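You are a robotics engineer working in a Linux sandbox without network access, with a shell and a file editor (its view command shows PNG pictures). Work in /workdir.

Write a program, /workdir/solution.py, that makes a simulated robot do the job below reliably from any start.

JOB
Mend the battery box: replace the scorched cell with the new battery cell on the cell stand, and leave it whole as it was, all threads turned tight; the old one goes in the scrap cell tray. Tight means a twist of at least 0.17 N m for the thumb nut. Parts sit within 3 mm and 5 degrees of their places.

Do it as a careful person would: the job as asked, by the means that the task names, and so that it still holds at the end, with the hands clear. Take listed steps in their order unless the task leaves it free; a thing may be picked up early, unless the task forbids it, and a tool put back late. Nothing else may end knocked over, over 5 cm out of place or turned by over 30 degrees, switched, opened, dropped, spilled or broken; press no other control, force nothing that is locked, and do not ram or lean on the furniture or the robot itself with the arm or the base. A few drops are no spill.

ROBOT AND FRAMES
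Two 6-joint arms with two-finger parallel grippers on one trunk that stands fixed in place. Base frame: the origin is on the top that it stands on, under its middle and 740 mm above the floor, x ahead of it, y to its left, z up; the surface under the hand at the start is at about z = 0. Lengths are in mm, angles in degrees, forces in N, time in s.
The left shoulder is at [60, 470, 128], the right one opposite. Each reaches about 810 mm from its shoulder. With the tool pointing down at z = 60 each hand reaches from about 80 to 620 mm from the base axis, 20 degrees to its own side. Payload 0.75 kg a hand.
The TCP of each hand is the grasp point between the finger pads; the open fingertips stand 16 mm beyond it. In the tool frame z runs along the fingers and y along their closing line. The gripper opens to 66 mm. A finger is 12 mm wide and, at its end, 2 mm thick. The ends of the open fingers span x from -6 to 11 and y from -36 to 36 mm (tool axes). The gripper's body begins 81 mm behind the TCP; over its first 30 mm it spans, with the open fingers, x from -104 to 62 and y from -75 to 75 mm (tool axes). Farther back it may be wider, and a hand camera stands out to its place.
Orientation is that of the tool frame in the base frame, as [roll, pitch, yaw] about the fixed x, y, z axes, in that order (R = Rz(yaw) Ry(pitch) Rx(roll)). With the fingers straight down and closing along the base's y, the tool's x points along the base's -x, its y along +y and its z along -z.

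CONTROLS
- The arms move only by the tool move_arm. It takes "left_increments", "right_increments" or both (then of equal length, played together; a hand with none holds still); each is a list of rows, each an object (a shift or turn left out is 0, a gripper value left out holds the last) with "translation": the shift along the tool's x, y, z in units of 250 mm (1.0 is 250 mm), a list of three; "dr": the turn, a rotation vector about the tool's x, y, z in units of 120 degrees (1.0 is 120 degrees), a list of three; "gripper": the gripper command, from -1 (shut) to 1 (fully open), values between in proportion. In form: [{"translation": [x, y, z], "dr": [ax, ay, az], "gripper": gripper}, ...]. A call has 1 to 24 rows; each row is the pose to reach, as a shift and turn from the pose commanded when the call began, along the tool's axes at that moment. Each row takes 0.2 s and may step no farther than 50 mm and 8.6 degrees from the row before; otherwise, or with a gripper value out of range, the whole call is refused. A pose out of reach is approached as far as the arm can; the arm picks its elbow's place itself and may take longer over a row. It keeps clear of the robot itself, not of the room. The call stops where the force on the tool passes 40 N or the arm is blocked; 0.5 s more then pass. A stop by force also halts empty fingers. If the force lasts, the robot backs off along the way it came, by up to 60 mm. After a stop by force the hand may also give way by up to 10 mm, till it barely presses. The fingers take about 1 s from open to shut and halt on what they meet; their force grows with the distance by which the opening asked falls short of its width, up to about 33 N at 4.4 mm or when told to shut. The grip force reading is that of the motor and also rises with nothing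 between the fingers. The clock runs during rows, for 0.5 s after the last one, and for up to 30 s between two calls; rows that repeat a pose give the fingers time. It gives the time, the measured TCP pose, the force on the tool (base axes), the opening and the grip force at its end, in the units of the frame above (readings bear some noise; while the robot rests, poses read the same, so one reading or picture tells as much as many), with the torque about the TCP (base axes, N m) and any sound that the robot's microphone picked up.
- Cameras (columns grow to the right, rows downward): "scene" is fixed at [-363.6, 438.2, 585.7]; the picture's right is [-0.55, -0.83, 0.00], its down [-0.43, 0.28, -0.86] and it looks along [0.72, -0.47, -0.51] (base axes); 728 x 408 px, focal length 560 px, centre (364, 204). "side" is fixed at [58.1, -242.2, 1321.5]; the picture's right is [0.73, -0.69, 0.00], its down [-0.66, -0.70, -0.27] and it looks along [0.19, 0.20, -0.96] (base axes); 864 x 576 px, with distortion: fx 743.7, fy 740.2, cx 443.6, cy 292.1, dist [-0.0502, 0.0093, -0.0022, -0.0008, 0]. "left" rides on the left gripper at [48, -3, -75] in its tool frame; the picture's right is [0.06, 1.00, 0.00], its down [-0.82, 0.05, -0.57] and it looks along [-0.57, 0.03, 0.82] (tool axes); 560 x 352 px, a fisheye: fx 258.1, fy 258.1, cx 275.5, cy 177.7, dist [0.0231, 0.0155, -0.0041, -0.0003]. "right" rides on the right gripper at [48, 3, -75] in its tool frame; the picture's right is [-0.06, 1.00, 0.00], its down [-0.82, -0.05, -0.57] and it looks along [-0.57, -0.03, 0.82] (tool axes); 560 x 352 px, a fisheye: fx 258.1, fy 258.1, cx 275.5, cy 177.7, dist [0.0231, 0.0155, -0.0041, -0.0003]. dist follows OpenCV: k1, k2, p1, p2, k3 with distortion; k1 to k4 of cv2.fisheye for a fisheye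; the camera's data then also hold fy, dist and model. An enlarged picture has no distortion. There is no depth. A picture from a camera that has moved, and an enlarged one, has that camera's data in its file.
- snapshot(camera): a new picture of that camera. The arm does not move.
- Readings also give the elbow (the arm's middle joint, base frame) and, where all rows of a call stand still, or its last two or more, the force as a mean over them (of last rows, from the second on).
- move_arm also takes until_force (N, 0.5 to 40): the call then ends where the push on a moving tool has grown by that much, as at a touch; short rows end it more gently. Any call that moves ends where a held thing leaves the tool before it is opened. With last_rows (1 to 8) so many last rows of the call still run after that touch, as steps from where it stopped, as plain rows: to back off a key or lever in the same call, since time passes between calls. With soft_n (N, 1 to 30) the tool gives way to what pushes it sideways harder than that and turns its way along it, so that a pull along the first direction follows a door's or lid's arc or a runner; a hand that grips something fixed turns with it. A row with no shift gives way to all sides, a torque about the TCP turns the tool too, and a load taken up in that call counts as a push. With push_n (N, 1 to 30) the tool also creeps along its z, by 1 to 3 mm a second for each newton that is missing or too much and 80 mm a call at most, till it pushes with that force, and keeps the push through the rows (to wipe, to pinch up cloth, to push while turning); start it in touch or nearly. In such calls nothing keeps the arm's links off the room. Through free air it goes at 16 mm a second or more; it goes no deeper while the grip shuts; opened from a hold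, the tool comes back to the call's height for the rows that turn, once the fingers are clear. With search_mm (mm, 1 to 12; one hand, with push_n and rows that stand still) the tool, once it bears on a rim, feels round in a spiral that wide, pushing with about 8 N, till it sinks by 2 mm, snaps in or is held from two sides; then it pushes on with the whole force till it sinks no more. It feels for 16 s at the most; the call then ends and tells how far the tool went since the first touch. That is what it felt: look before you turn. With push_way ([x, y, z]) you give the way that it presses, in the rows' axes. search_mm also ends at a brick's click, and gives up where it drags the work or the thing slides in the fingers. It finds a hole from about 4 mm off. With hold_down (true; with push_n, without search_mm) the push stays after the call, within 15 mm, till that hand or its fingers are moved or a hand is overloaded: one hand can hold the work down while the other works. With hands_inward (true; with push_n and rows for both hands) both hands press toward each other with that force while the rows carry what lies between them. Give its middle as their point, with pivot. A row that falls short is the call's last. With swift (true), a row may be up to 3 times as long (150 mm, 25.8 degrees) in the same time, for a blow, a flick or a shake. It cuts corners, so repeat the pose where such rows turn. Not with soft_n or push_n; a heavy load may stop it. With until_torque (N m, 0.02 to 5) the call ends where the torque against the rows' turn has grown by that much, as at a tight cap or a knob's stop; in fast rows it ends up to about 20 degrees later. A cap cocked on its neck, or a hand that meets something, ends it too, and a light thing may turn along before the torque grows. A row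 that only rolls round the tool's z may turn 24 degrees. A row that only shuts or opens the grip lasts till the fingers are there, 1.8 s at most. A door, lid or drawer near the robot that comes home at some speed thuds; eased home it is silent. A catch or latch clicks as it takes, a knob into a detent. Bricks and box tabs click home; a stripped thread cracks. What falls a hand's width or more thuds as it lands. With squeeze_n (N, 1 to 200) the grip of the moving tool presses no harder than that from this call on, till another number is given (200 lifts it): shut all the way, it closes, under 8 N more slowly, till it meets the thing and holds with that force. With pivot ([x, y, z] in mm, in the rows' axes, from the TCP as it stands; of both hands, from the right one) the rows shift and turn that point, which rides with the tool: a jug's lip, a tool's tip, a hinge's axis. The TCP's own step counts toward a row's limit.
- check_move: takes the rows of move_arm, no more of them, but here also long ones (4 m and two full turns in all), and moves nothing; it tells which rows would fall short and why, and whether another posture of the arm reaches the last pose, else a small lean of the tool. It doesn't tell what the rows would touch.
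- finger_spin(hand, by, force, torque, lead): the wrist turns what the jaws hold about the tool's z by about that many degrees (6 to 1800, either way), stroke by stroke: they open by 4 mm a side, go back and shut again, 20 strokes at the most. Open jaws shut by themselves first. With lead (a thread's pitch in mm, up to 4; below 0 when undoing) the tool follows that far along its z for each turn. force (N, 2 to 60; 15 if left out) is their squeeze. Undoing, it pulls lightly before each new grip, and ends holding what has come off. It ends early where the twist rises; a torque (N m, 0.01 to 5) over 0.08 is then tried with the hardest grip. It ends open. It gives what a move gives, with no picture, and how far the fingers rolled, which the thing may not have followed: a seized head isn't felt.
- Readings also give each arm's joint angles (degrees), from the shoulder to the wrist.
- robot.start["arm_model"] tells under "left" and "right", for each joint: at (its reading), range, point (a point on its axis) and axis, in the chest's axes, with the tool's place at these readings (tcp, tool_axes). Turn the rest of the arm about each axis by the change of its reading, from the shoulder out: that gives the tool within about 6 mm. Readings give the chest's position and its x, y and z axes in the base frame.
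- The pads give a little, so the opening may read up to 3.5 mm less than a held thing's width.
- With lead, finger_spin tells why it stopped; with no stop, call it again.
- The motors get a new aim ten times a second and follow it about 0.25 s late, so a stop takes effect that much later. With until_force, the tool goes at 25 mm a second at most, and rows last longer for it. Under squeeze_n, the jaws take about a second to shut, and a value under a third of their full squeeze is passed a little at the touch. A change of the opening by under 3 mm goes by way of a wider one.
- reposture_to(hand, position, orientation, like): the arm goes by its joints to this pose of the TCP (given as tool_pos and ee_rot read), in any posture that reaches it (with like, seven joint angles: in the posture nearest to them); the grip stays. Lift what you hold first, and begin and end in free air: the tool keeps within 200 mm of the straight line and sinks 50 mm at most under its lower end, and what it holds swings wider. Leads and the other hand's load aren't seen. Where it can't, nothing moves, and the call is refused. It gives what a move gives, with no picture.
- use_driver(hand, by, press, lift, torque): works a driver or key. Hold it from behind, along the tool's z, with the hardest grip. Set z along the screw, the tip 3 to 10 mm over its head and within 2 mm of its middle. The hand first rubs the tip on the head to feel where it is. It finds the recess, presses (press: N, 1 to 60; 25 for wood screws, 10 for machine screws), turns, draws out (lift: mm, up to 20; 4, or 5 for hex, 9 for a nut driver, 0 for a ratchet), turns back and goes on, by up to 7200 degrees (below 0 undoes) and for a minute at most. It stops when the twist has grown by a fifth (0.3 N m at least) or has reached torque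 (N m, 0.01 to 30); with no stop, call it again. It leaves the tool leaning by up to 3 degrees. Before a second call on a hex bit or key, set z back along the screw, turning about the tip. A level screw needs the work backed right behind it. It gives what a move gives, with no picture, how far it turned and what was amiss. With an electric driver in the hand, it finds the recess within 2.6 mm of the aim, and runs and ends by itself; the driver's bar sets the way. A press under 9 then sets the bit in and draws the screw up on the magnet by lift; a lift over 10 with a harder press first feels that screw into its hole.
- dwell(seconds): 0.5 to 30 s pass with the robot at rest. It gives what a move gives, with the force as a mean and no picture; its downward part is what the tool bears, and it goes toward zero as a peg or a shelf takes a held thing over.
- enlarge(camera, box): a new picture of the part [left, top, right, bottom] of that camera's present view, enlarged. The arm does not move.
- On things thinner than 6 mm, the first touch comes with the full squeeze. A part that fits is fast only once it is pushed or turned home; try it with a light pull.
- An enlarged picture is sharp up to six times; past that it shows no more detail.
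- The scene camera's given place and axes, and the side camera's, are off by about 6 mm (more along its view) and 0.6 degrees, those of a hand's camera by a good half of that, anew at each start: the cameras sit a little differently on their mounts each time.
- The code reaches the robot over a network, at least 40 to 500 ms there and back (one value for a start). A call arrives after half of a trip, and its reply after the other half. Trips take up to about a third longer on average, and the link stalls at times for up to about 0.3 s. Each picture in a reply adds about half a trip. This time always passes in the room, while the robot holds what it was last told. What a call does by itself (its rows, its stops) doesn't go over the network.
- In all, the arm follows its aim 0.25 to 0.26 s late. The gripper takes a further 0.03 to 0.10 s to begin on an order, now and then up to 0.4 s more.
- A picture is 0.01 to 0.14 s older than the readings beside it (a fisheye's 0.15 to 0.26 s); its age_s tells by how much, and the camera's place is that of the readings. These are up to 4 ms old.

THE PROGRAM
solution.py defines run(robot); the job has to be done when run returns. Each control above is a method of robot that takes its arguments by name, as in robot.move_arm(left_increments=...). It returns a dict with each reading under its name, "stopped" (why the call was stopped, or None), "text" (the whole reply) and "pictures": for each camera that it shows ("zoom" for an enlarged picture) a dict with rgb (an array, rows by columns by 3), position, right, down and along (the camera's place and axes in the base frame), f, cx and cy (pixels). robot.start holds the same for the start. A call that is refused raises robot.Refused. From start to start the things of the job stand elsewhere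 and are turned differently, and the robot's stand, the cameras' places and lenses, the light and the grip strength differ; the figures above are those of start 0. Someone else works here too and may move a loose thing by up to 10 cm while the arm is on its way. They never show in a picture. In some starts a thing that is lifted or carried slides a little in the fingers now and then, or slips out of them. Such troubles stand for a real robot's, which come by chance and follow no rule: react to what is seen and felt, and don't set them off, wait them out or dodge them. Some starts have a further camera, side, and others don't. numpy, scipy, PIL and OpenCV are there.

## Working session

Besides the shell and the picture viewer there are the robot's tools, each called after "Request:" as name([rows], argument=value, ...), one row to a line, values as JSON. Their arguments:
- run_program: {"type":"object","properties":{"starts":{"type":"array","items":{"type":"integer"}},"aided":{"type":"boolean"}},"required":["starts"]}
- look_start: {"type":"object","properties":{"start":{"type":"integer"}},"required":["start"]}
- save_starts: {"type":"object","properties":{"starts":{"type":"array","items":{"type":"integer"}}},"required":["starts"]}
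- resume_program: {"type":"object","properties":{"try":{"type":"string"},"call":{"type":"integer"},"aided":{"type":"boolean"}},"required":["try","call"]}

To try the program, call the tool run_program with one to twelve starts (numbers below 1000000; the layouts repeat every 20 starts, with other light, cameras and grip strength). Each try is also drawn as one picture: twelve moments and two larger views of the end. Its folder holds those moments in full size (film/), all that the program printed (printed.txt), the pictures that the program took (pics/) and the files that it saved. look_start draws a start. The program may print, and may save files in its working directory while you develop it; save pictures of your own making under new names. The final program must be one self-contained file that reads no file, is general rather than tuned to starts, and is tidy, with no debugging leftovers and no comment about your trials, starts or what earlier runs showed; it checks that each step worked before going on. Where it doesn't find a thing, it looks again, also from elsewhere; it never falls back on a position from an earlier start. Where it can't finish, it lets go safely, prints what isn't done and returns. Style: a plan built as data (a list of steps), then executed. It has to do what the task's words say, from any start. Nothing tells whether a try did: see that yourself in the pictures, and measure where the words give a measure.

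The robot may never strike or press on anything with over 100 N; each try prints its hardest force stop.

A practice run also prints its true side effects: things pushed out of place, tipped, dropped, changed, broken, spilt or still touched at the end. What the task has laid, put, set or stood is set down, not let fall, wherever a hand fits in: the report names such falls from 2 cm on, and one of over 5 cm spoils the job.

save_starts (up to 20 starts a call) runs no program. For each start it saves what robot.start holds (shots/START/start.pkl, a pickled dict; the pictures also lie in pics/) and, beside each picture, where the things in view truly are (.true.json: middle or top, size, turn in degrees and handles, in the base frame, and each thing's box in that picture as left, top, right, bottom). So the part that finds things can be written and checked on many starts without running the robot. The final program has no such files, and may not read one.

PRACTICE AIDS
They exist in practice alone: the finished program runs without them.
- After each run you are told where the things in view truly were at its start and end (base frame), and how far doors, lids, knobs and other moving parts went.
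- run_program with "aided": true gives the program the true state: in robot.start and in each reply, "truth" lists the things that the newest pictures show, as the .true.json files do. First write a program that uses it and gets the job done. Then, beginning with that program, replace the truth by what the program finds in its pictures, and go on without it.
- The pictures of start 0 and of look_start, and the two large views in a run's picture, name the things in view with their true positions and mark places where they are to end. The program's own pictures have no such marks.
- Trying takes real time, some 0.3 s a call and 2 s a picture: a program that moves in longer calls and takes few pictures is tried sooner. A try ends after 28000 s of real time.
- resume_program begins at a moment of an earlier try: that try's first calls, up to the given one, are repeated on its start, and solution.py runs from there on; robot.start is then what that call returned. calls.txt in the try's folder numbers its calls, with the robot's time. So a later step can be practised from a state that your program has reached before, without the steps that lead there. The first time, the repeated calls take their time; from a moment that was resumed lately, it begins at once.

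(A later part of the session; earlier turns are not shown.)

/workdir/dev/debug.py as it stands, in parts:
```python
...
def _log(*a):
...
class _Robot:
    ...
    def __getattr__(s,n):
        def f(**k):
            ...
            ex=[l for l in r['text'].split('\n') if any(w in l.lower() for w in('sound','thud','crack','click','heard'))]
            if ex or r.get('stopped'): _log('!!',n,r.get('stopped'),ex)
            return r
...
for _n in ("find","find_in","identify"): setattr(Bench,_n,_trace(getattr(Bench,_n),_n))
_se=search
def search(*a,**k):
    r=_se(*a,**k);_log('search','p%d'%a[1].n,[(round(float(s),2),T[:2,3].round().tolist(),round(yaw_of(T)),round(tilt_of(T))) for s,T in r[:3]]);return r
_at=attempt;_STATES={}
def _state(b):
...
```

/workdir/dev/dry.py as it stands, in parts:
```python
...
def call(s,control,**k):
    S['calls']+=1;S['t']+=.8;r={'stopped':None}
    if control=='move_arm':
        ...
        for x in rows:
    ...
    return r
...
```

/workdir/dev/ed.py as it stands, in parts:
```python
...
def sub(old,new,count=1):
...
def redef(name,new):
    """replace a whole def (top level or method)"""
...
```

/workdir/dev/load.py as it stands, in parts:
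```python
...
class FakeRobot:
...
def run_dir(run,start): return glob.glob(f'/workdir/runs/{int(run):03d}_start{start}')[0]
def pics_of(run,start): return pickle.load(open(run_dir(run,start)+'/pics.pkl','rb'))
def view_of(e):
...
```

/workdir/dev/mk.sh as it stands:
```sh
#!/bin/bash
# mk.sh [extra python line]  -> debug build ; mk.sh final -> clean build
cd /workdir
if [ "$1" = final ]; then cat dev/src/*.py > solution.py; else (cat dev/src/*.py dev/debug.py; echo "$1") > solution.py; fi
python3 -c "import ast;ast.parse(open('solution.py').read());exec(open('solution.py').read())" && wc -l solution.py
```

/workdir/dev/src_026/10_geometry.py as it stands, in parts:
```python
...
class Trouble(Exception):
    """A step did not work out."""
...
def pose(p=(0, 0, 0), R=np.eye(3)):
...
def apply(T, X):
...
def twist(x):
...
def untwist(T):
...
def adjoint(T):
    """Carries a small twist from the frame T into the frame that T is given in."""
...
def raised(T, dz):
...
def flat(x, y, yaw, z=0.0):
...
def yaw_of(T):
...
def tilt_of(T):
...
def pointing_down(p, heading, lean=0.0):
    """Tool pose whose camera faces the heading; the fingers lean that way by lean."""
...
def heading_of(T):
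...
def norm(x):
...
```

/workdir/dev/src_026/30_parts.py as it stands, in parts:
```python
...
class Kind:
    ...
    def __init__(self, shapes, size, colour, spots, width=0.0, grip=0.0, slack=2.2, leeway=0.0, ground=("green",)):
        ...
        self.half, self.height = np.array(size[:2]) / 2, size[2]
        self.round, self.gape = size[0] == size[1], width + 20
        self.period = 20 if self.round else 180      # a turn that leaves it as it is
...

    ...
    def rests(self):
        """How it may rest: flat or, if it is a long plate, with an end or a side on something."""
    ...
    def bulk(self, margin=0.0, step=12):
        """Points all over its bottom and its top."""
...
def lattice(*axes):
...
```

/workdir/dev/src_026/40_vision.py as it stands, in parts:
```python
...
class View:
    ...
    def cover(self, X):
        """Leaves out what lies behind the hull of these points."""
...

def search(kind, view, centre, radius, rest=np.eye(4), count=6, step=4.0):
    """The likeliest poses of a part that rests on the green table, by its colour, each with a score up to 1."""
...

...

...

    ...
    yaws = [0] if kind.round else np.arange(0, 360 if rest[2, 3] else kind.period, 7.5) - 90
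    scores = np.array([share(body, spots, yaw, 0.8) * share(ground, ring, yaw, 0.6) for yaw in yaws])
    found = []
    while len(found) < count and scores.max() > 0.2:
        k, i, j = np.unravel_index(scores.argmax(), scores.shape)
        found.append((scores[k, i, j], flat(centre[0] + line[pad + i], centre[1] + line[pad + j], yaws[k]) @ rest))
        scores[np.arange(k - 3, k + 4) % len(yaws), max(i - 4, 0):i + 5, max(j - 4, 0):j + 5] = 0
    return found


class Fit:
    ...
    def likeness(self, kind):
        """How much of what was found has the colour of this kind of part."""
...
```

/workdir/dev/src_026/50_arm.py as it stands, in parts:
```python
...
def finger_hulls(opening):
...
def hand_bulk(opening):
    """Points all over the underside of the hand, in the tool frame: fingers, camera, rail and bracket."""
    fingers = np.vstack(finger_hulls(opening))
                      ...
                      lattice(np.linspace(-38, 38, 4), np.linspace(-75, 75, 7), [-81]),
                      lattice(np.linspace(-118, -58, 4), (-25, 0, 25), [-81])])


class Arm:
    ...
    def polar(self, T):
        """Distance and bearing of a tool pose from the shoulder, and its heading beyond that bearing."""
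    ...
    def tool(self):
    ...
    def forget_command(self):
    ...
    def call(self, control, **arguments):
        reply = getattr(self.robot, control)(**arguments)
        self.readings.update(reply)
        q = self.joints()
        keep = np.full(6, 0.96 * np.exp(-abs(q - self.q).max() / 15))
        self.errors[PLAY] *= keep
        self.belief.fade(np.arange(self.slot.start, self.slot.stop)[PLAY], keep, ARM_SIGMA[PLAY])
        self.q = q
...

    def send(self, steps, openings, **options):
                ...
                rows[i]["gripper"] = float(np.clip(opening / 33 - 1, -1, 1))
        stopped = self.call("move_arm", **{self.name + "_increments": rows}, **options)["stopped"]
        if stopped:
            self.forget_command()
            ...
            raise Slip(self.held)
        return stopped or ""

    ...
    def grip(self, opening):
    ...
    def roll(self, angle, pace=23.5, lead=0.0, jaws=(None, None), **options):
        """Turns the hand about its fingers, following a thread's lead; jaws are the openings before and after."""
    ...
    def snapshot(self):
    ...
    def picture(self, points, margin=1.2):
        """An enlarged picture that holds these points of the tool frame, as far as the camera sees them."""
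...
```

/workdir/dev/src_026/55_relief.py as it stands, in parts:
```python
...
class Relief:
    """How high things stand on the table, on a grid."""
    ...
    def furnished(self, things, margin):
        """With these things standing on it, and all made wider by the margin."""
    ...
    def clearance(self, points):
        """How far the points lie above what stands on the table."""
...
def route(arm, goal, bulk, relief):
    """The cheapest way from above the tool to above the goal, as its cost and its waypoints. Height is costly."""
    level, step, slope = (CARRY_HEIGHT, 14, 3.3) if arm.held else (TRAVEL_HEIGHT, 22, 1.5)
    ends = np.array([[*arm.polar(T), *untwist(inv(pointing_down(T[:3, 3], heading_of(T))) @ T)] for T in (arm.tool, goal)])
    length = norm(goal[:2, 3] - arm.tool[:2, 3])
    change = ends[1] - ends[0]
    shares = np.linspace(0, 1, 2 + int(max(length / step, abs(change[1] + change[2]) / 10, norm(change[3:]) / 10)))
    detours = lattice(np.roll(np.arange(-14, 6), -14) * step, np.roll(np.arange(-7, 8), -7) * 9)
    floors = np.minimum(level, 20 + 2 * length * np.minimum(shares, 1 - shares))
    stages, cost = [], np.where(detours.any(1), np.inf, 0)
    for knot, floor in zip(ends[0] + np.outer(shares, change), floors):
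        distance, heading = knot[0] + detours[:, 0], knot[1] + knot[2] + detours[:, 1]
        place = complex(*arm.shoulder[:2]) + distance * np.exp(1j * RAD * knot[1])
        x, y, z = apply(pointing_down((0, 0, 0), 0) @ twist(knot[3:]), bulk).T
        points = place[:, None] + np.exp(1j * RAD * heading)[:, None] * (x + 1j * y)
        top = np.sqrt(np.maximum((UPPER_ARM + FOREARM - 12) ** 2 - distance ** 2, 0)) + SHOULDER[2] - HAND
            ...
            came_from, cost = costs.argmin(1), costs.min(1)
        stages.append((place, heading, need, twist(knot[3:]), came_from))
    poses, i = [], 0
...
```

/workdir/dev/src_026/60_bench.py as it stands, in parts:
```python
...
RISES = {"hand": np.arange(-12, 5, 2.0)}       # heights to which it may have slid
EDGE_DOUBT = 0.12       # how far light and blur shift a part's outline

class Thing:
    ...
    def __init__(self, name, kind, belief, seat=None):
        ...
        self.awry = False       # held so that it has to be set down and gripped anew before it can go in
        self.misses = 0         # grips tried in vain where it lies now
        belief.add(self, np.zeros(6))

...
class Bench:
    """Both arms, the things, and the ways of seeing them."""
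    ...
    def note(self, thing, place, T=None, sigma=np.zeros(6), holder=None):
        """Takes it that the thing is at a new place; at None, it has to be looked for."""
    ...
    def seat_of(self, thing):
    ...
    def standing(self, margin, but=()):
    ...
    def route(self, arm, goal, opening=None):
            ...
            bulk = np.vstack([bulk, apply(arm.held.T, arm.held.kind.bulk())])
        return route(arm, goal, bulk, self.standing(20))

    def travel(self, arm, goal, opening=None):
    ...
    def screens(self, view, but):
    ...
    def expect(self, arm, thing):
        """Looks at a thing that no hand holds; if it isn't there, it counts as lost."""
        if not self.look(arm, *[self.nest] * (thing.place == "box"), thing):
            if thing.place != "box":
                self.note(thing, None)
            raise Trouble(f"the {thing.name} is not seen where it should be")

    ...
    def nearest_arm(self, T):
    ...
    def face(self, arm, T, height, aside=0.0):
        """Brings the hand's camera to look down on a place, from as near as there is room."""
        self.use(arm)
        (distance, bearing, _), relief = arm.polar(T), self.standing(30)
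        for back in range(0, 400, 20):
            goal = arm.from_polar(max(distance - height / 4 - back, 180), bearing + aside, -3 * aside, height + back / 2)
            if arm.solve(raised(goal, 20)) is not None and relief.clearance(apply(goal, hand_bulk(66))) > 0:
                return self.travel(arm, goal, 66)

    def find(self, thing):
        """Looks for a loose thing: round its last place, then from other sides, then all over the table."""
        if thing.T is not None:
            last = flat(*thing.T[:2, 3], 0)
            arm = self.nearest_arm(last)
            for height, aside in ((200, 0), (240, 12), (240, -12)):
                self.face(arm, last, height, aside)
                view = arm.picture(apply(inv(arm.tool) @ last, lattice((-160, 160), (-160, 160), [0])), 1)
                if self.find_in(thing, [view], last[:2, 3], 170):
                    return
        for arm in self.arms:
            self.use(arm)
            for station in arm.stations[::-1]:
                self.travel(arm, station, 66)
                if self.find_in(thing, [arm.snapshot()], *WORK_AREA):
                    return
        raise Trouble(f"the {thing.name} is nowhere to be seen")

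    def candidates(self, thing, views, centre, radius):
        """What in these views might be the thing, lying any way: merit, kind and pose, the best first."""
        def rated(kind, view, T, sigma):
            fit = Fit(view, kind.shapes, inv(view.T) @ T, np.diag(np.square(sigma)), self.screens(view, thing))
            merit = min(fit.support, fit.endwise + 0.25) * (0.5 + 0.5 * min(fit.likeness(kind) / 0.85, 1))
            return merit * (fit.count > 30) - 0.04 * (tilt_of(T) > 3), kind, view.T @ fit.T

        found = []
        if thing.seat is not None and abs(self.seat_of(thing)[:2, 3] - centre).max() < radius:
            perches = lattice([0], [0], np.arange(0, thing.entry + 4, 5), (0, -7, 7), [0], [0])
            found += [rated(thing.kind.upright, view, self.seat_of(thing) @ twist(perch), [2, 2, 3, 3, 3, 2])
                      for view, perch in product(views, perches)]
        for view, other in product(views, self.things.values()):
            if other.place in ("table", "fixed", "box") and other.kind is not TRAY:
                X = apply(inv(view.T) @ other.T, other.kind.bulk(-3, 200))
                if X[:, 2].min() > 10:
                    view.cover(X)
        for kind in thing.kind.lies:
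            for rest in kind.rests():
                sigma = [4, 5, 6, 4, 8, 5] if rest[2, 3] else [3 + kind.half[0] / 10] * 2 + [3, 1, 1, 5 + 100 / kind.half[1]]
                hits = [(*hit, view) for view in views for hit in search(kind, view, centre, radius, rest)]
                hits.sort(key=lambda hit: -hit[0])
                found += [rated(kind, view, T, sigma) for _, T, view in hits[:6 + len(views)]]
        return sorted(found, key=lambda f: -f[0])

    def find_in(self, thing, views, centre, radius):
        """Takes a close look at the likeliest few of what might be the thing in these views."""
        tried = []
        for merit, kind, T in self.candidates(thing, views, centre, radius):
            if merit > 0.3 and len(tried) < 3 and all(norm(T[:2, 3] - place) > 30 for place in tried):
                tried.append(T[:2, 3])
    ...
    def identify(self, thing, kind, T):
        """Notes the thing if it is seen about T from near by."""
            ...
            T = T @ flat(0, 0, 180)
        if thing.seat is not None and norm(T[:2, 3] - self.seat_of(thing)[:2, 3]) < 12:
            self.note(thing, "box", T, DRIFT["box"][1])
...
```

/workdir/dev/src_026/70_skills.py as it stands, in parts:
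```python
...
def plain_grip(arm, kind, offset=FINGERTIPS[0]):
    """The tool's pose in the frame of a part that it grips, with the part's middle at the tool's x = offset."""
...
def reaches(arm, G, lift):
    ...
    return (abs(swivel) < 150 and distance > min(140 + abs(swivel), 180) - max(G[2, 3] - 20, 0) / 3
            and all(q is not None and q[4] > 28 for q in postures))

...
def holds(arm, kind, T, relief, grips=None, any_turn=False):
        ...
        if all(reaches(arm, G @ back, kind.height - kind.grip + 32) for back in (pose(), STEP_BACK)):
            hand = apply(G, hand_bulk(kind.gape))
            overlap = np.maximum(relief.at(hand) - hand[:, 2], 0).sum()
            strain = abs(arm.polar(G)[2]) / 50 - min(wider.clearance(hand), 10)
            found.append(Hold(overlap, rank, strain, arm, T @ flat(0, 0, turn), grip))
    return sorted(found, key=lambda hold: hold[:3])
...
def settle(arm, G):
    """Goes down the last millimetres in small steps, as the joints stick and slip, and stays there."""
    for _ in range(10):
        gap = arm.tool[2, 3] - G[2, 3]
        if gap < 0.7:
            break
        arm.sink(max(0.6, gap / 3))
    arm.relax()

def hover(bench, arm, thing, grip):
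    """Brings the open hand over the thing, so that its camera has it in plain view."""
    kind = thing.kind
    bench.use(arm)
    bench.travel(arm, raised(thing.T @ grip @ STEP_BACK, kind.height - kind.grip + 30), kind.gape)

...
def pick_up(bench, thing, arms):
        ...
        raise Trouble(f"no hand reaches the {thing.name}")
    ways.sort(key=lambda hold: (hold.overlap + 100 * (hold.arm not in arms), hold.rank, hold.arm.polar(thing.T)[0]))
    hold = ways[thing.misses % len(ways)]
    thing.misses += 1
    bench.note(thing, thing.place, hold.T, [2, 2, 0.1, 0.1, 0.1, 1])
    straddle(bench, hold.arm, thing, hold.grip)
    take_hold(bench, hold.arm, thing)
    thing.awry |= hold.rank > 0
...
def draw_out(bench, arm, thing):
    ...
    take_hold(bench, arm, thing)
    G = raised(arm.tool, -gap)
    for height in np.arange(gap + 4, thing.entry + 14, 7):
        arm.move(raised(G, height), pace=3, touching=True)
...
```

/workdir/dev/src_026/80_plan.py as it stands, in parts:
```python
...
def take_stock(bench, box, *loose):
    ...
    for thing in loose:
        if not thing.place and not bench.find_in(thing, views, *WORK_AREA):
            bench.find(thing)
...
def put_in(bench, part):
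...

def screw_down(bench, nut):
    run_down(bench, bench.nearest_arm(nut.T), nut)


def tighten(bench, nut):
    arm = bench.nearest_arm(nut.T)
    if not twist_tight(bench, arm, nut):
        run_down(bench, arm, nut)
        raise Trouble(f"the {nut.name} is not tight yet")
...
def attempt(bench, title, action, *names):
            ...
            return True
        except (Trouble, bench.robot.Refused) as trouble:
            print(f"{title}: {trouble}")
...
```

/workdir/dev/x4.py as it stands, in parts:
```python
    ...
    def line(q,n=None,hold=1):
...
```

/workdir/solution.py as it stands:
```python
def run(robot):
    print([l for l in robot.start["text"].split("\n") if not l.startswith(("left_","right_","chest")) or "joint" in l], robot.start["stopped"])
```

View /workdir/v/a.png

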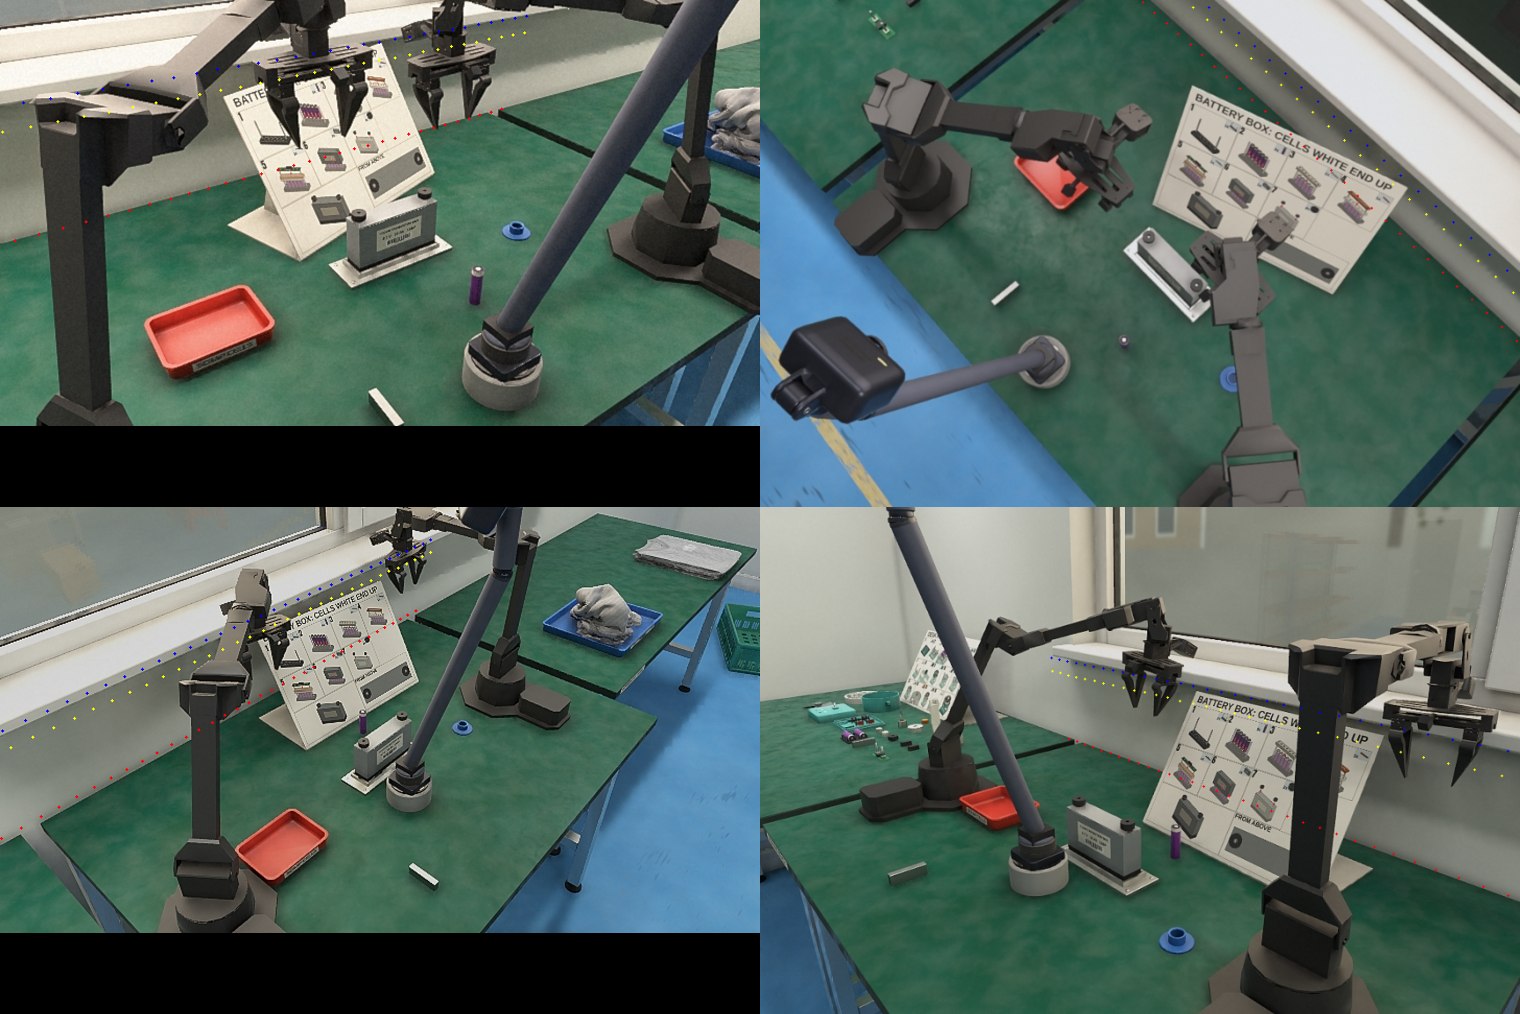

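```bash
cd /workdir/dev; cat > /tmp/e.py <<'E'
from ed import *
sub('''        reply = getattr(self.robot, control)(**arguments)
''','''        try:
            reply = getattr(self.robot, control)(**arguments)
        except self.robot.Refused as refusal:
            self.forget_command()
            raise Trouble(refusal) from None
''')
sub('''        stopped = self.call("move_arm", **{self.name + "_increments": rows}, **options)["stopped"]
''','''        reply = self.call("move_arm", **{self.name + "_increments": rows}, **options)
        stopped = reply["stopped"] or "".join(line for line in reply["text"].splitlines() if "out of reach" in line)
''')
sub('return stopped or ""','return stopped')
sub('except (Trouble, bench.robot.Refused) as trouble:','except Trouble as trouble:')
sub('''"""Points all over the underside of the hand, in the tool frame: fingers, camera, rail and bracket."""''','''"""Points all over the underside of the hand, in the tool frame: fingers, camera, rail, bracket and wrist."""''')
sub('''(-25, 0, 25), [-81])])''','''(-25, 0, 25), [-81]),
                      lattice((-35, 35), (-35, 35), (-140, -190, -240))])''')
sub('all(q is not None and q[4] > 28 for q in postures))','all(q is not None and q[4] > 28 and abs(q[3]) < 75 for q in postures))')
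sub('''    for _ in range(10):
        gap = arm.tool[2, 3] - G[2, 3]
        if gap < 0.7:
            break
''','''    for _ in range(10):
        gap = arm.tool[2, 3] - G[2, 3]
        if gap < 0.7 or arm.push > 12:
            break
''')
# route
sub('''    ends = np.array([[*arm.polar(T), *untwist(inv(pointing_down(T[:3, 3], heading_of(T))) @ T)] for T in (arm.tool, goal)])
    length = norm(goal[:2, 3] - arm.tool[:2, 3])
    change = ends[1] - ends[0]
    shares = np.linspace(0, 1, 2 + int(max(length / step, abs(change[1] + change[2]) / 10, norm(change[3:]) / 10)))
    detours = lattice(np.roll(np.arange(-14, 6), -14) * step, np.roll(np.arange(-7, 8), -7) * 9)
    floors = np.minimum(level, 20 + 2 * length * np.minimum(shares, 1 - shares))
    stages, cost = [], np.where(detours.any(1), np.inf, 0)
    for knot, floor in zip(ends[0] + np.outer(shares, change), floors):
        distance, heading = knot[0] + detours[:, 0], knot[1] + knot[2] + detours[:, 1]
        place = complex(*arm.shoulder[:2]) + distance * np.exp(1j * RAD * knot[1])
        x, y, z = apply(pointing_down((0, 0, 0), 0) @ twist(knot[3:]), bulk).T
''','''    length, change = norm(goal[:2, 3] - arm.tool[:2, 3]), np.subtract(arm.polar(goal), arm.polar(arm.tool))
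    leans = np.array([untwist(inv(pointing_down(T[:3, 3], heading_of(T))) @ T) for T in (arm.tool, goal)])
    last = 1 + int(max(length / step, abs(change[1] + change[2]) / 10, norm(leans).sum() / 10))
    detours = lattice(np.roll(np.arange(-14, 6), -14) * step, np.roll(np.arange(-7, 8), -7) * 9)
    low = np.minimum(relief.furnished([], 20).heights, BOX.height)      # tall things may be passed closely at the ends
    reliefs = [Relief(np.maximum(relief.furnished([], margin).heights, low)) for margin in (0, 10, 20)]
    stages, cost = [], np.where(detours.any(1), np.inf, 0)
    for i in range(last + 1):
        knot, inward = arm.polar(arm.tool) + change * i / last, min(i, last - i)
        relief, floor = reliefs[min(inward, 2)], min(level, 20 + 2 * length * inward / last)
        lean = twist(np.maximum(1 - 10 * np.array([i, last - i]) / (norm(leans) + 1e-9), 0) @ leans)
        distance, heading = knot[0] + detours[:, 0], knot[1] + knot[2] + detours[:, 1]
        place = complex(*arm.shoulder[:2]) + distance * np.exp(1j * RAD * knot[1])
        x, y, z = apply(pointing_down((0, 0, 0), 0) @ lean, bulk).T
''')
sub('stages.append((place, heading, need, twist(knot[3:]), came_from))','stages.append((place, heading, need, lean, came_from))')
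sub('return route(arm, goal, bulk, self.standing(20))','return route(arm, goal, bulk, self.standing(0))')
sub('''relief = arm.polar(T), self.standing(30)''','''relief = arm.polar(T), self.standing(40)''')
sub('relief.clearance(apply(goal, hand_bulk(66))) > 0:','relief.clearance(apply(goal, hand_bulk(66))) > HEADROOM:')
# gape
sub('''            hand = apply(G, hand_bulk(kind.gape))
            overlap = np.maximum(relief.at(hand) - hand[:, 2], 0).sum()
            strain = abs(arm.polar(G)[2]) / 50 - min(wider.clearance(hand), 10)
''','''            hand = apply(G, hand_bulk(kind.least_gape))
            overlap = np.maximum(relief.at(hand) - hand[:, 2], 0).sum()
            strain = abs(arm.polar(G)[2]) / 50 - min(wider.clearance(apply(G, hand_bulk(kind.gape))), 10)
''')
sub('self.round, self.gape = size[0] == size[1], width + 20','self.round, self.gape, self.least_gape = size[0] == size[1], width + 20, width + 10')
sub('''    hover(bench, arm, thing, grip)
    bench.expect(arm, thing)
''','''    hover(bench, arm, thing, grip)
    bench.expect(arm, thing)
    if thing.place != "box" and bench.standing(10, [thing]).clearance(apply(thing.T @ grip, hand_bulk(kind.gape))) < 0:
        arm.grip(kind.least_gape)
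''')
sub('''    ways.sort(key=lambda hold: (hold.overlap + 100 * (hold.arm not in arms), hold.rank, hold.arm.polar(thing.T)[0]))
''','''    ways.sort(key=lambda way: ((way.overlap + 20) * (1 + (way.rank > 0) + 2 * (way.arm not in arms)),
                               way.rank, way.arm.polar(thing.T)[0]))
''')
sub('''    G = raised(arm.tool, -gap)
''','''    G = bench.seat_of(thing) @ inv(thing.T) if gap > 4 else raised(arm.tool, -gap)
''')
# search
redef('find','''
    def find(self, thing):
        """Looks for a loose thing: round its last place, then from other sides, then all over the table."""
        tried = []
        if thing.T is not None:
            last = flat(*thing.T[:2, 3], 0)
            arm = self.nearest_arm(last)
            for height, aside in ((200, 0), (240, 12), (240, -12)):
                self.face(arm, last, height, aside)
                view = arm.picture(apply(inv(arm.tool) @ last, lattice((-160, 160), (-160, 160), [0])), 1)
                if self.find_in(thing, [view], last[:2, 3], 170, tried):
                    return
        for arm in self.arms:
            for station in arm.stations[::-1]:
                self.use(arm)
                self.travel(arm, station, 66)
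                if self.find_in(thing, [arm.snapshot()], *WORK_AREA, tried):
                    return
        raise Trouble(f"the {thing.name} is nowhere to be seen")
''')
redef('candidates','''
    def candidates(self, thing, views, centre, radius):
        """What in these views might be the thing, on the rods or lying any way: merit, kind and pose, the best first."""
        def rated(kind, view, T, sigma, pivot=pose()):
            A = adjoint(pivot) * sigma
            fit = Fit(view, kind.shapes, inv(view.T) @ T, A @ A.T, self.screens(view, thing))
            merit = min(fit.support, fit.endwise + 0.25) * (0.5 + 0.5 * min(fit.likeness(kind) / 0.85, 1))
            return merit * (fit.count > 30) - 0.04 * (tilt_of(T) > 3), kind, view.T @ fit.T

        found = []
        if thing.seat is not None and abs(self.seat_of(thing)[:2, 3] - centre).max() < radius:
            kind, top = thing.kind.upright, pose((0, 0, thing.kind.upright.height))
            for view, z, tilt in product(views, np.arange(0, thing.entry + 4, 6), PERCH_TILTS):
                T = self.seat_of(thing) @ top @ twist((0, 0, z, *tilt, 0)) @ inv(top)
                found.append(rated(kind, view, T, [2, 2, 3, 3, 4, 2], top))
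        others = [t for t in self.things.values() if t.place in ("table", "fixed", "box") and t.kind is not TRAY]
        taken = Relief(self.relief.heights * (self.relief.heights > 20) * (thing.T is not None)).furnished(others, 0)
        for view, other in product(views, others):
            X = apply(inv(view.T) @ other.T, other.kind.bulk(-3, 200))
            if X[:, 2].min() > 10:
                view.cover(X)
        for kind in thing.kind.lies:
            for rest in kind.rests():
                sigma = [4, 5, 6, 4, 8, 5] if rest[2, 3] else [3 + kind.half[0] / 10] * 2 + [3, 1, 1, 5 + 100 / kind.half[1]]
                hits = [(*hit, view) for view in views for hit in search(kind, view, centre, radius, rest, taken)]
                hits.sort(key=lambda hit: -hit[0])
                fits = [rated(kind, view, T, sigma) for _, T, view in hits[:6 + len(views)]]
                found += [fit for fit in fits if np.mean(taken.at(apply(fit[2], kind.bulk())) > 0) < 0.75]
        return sorted(found, key=lambda f: -f[0])
''')
sub('''EDGE_DOUBT =''','''PERCH_TILTS = (0, 0), (-7, 0), (7, 0), (0, -9), (0, 9)      # of a part that has dropped onto the rods
EDGE_DOUBT =''')
redef('find_in','''
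    def find_in(self, thing, views, centre, radius, tried):
        """Takes a close look at the likeliest few places in these views that have not been tried yet."""
        limit = len(tried) + 3
        for merit, kind, T in self.candidates(thing, views, centre, radius):
            if merit > 0.3 and len(tried) < limit and all(norm(T[:2, 3] - place) > 25 for place in tried):
                tried.append(T[:2, 3])
                if self.identify(thing, kind, T):
                    return True
        return False
''')
sub('bench.find_in(thing, views, *WORK_AREA):','bench.find_in(thing, views, *WORK_AREA, []):')
sub('if thing.seat is not None and norm(T[:2, 3] - self.seat_of(thing)[:2, 3]) < 12:','if thing.seat is not None and norm(apply(inv(self.seat_of(thing)) @ T, (0, 0, kind.height))[:2]) < 12:')
sub('def search(kind, view, centre, radius, rest=np.eye(4), count=6, step=4.0):','def search(kind, view, centre, radius, rest=np.eye(4), taken=None, count=6, step=4.0):')
sub('''for yaw in yaws])
    found = []
''','''for yaw in yaws])
    if taken:
        middles = centre + lattice(line[pad:-pad], line[pad:-pad]).reshape(2 * n + 1, 2 * n + 1, 2)
        scores *= np.where(taken.at(middles) > 0, 0.5, 1)
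    found = []
''')
E
PYTHONPATH=. python3 /tmp/e.py
python3 - <<'E'
s=open('/workdir/dev/debug.py').read()
s=s.replace("""            if ex or r.get('stopped')""","""            ex+=[l for l in r['text'].split('\\n') if 'out of reach' in l]
            if r.get('t',0)>globals().get('T_CAP',2700): raise SystemError('cap')
            if ex or r.get('stopped')""")
s=s.replace("_at=attempt;","""_st=straddle
def straddle(b,a,t,g):
    if t.place!='box': h=apply(t.T@g,hand_bulk(t.kind.least_gape));_log('hold',untwist(inv(plain_grip(a,t.kind))@g),'overlap %.0f'%np.maximum(b.standing(0,[t]).at(h)-h[:,2],0).sum())
    return _st(b,a,t,g)
_ca=Bench.candidates
def _cand(s,th,*a):
    r=_ca(s,th,*a);_log('cands',[(round(float(m),2),th.kind.lies.index(k),T[:3,3].round().tolist(),round(yaw_of(T)),round(tilt_of(T))) for m,k,T in r[:3]]);return r
Bench.candidates=_cand
_print=print;_P=[]
def print(*a):
    if a not in _P: _print(*[str(x)[:130] for x in a])
    _P.append(a)
_at=attempt;""")
s=s.replace("""_se=search
def search(*a,**k):
    r=_se(*a,**k);_log('search','p%d'%a[1].n,[(round(float(s),2),T[:2,3].round().tolist(),round(yaw_of(T)),round(tilt_of(T))) for s,T in r[:3]]);return r
""","")
open('/workdir/dev/debug.py','w').write(s)
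E
cat > t34.py <<'E'
# offline candidates for logged pictures: t34.py run start "state title" thing idx,idx
from load import *
import sys,time
def bench_at(run,start,title):
    S=pickle.load(open(run_dir(run,start)+'/states.pkl','rb'))[title];b=Bench(FakeRobot(int(start)%20));b.relief=Relief(S['relief'])
    for n,(T,place,holder,seat) in S['things'].items(): t=b.things[n];t.T,t.place,t.seat=T,None if holder else place,seat
    return b
if __name__=='__main__':
    run,start,title,name,idx=sys.argv[1:6];b=bench_at(run,start,title);P=pics_of(run,start);t=b.things[name];t.place=None
    for i in map(int,idx.split(',')):
        v=view_of(P[i]);v.free[:]=1;a=b.arms[0]
        for h in finger_hulls(66): v.cover(apply(inv(a.eye()),h))
        t0=time.time();r=b.candidates(t,[v],t.T[:2,3],170)
        print(start,i,'%.1fs'%(time.time()-t0),[(round(float(m),2),T[:3,3].round().tolist(),round(yaw_of(T)),round(tilt_of(T))) for m,k,T in r[:2]+[x for x in r if x[2][2,3]<15][:1]])
E
python3 t34.py 26 204 "take_off hood" hood 86,87,91,92; python3 t34.py 26 219 "take_off hood" hood 99,100;  python3 t34.py 26 209 "take_off hood" hood 89,90; python3 t34.py 26 201 "_neat board" board 116,117;python3 t34.py 26 209 "take_off board" board 114,115
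grep -h "mv.*F" ../runs/02[246]_*/log.txt | grep -v " T$" | grep -v top | sed 's/.* F\([-0-9.]*\) o.*/\1/' | sort -n | awk '{a[NR]=$1} END{print a[1],a[int(NR*.01)],a[int(NR*.5)],a[int(NR*.9)],a[int(NR*.99)],a[int(NR*.997)],a[NR]}'
```

```text
204 86 2.7s [(0.97, [156.0, -87.0, 36.0], 0, 7), (0.94, [156.0, -87.0, 35.0], 0, 7), (0.35, [261.0, -204.0, 2.0], -2, 1)]
204 87 3.4s [(0.97, [154.0, -87.0, 36.0], 0, 9), (0.97, [154.0, -87.0, 36.0], 0, 9), (0.26, [268.0, -168.0, 0.0], -1, 0)]
204 91 3.0s [(0.48, [176.0, -85.0, 41.0], 0, 7), (0.45, [176.0, -90.0, 40.0], -1, 7), (0.28, [257.0, -226.0, 4.0], -1, 0)]
204 92 3.4s [(0.45, [154.0, -82.0, 25.0], 0, 6), (0.45, [181.0, -91.0, 42.0], 0, 10), (0.24, [263.0, -202.0, 2.0], -3, 0)]
219 99 2.8s [(0.96, [314.0, -89.0, 36.0], 1, 7), (0.92, [314.0, -89.0, 36.0], 1, 7), (0.25, [451.0, -35.0, -4.0], 8, 0)]
219 100 2.8s [(0.96, [314.0, -89.0, 36.0], 1, 7), (0.92, [314.0, -89.0, 36.0], 1, 7), (0.23, [450.0, -14.0, -0.0], 9, 0)]
209 89 2.0s [(0.88, [222.0, -91.0, 37.0], 0, 8), (0.88, [219.0, -91.0, 37.0], 0, 6), (0.23, [378.0, 2.0, 0.0], -6, 0)]
209 90 2.4s [(0.9, [226.0, -89.0, 36.0], 0, 11), (0.87, [226.0, -89.0, 36.0], 0, 11), (0.11, [153.0, -84.0, 2.0], 3, 0)]
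201 116 5.4s [(0.9, [327.0, -110.0, -0.0], 0, 0), (0.87, [327.0, -110.0, -1.0], -180, 11), (0.9, [327.0, -110.0, -0.0], 0, 0)]
201 117 6.6s [(0.92, [327.0, -110.0, -1.0], 0, 0), (0.89, [327.0, -110.0, -1.0], 0, 1), (0.92, [327.0, -110.0, -1.0], 0, 0)]
209 114 5.9s [(0.63, [213.0, -94.0, 85.0], -1, 7), (0.58, [214.0, -94.0, 91.0], 0, 8), (0.08, [163.0, -156.0, 0.0], -46, 0)]
209 115 10.0s [(0.59, [211.0, -94.0, 92.0], 0, 9), (0.58, [211.0, -94.0, 92.0], 0, 9), (0.2, [176.0, -186.0, -0.0], 90, 5)]
-9.6 -6.8 2.1 3.9 4.9 6.6 23.3
```

```bash
cd /workdir/dev; sed -i "s/r={'stopped':None}/r={'stopped':None,'text':''}/" dry.py; (python3 dry.py 0,2,4,6,8,10,12,14,16,18 > /tmp/d0.txt 2>&1 & python3 dry.py 1,3,5,7,9,11,13,15,17,19 > /tmp/d1.txt 2>&1; wait; cat /tmp/d0.txt /tmp/d1.txt | grep -v high)
```

```text
0 True t 1315 838 111 len 3783 cpu 19
2 True t 1344 848 111 len 3748 cpu 20
4 True t 1375 850 111 len 5720 cpu 55
6 True t 1294 834 111 len 4120 cpu 44
8 True t 1309 815 106 len 3788 cpu 24
10 True t 1325 838 111 len 4295 cpu 25
12 True t 1292 839 111 len 3987 cpu 20
14 True t 1318 843 111 len 3539 cpu 24
16 True t 1339 842 111 len 4907 cpu 72
18 True t 1285 810 106 len 3729 cpu 14
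1 True t 1317 839 111 len 3986 cpu 28
3 True t 1327 840 111 len 4004 cpu 25
5 True t 1362 844 111 len 5873 cpu 45
7 True t 1349 845 111 len 5171 cpu 42
9 True t 1301 836 111 len 4016 cpu 33
11 True t 1333 849 111 len 4156 cpu 54
13 True t 1317 836 111 len 4609 cpu 51
15 True t 1311 836 111 len 3783 cpu 18
17 True t 1337 842 111 len 4807 cpu 45
19 True t 1290 840 111 len 3881 cpu 25
```

```bash
cd /workdir/dev; cat > /tmp/e.py <<'E'
from ed import *
sub('''            if thing.place != "box":
                self.note(thing, None)
''','''            thing.misses += 1
            if thing.place != "box" or thing.misses > 1 and thing is not self.carrier:
                self.note(thing, None)
''')
sub('# grips tried in vain where it lies now','# tries made in vain where it is now')
sub('''def screw_down(bench, nut):
''','''def screw_down(bench, nut):
    if nut.place != "box":
        put_in(bench, nut)
''')
sub('''def tighten(bench, nut):
''','''def tighten(bench, nut):
    if nut.place != "box":
        screw_down(bench, nut)
''')
E
PYTHONPATH=. python3 /tmp/e.py; ./mk.sh ""; rm -rf src_026; cp -r src src_030
```

```text
1876 solution.py
```

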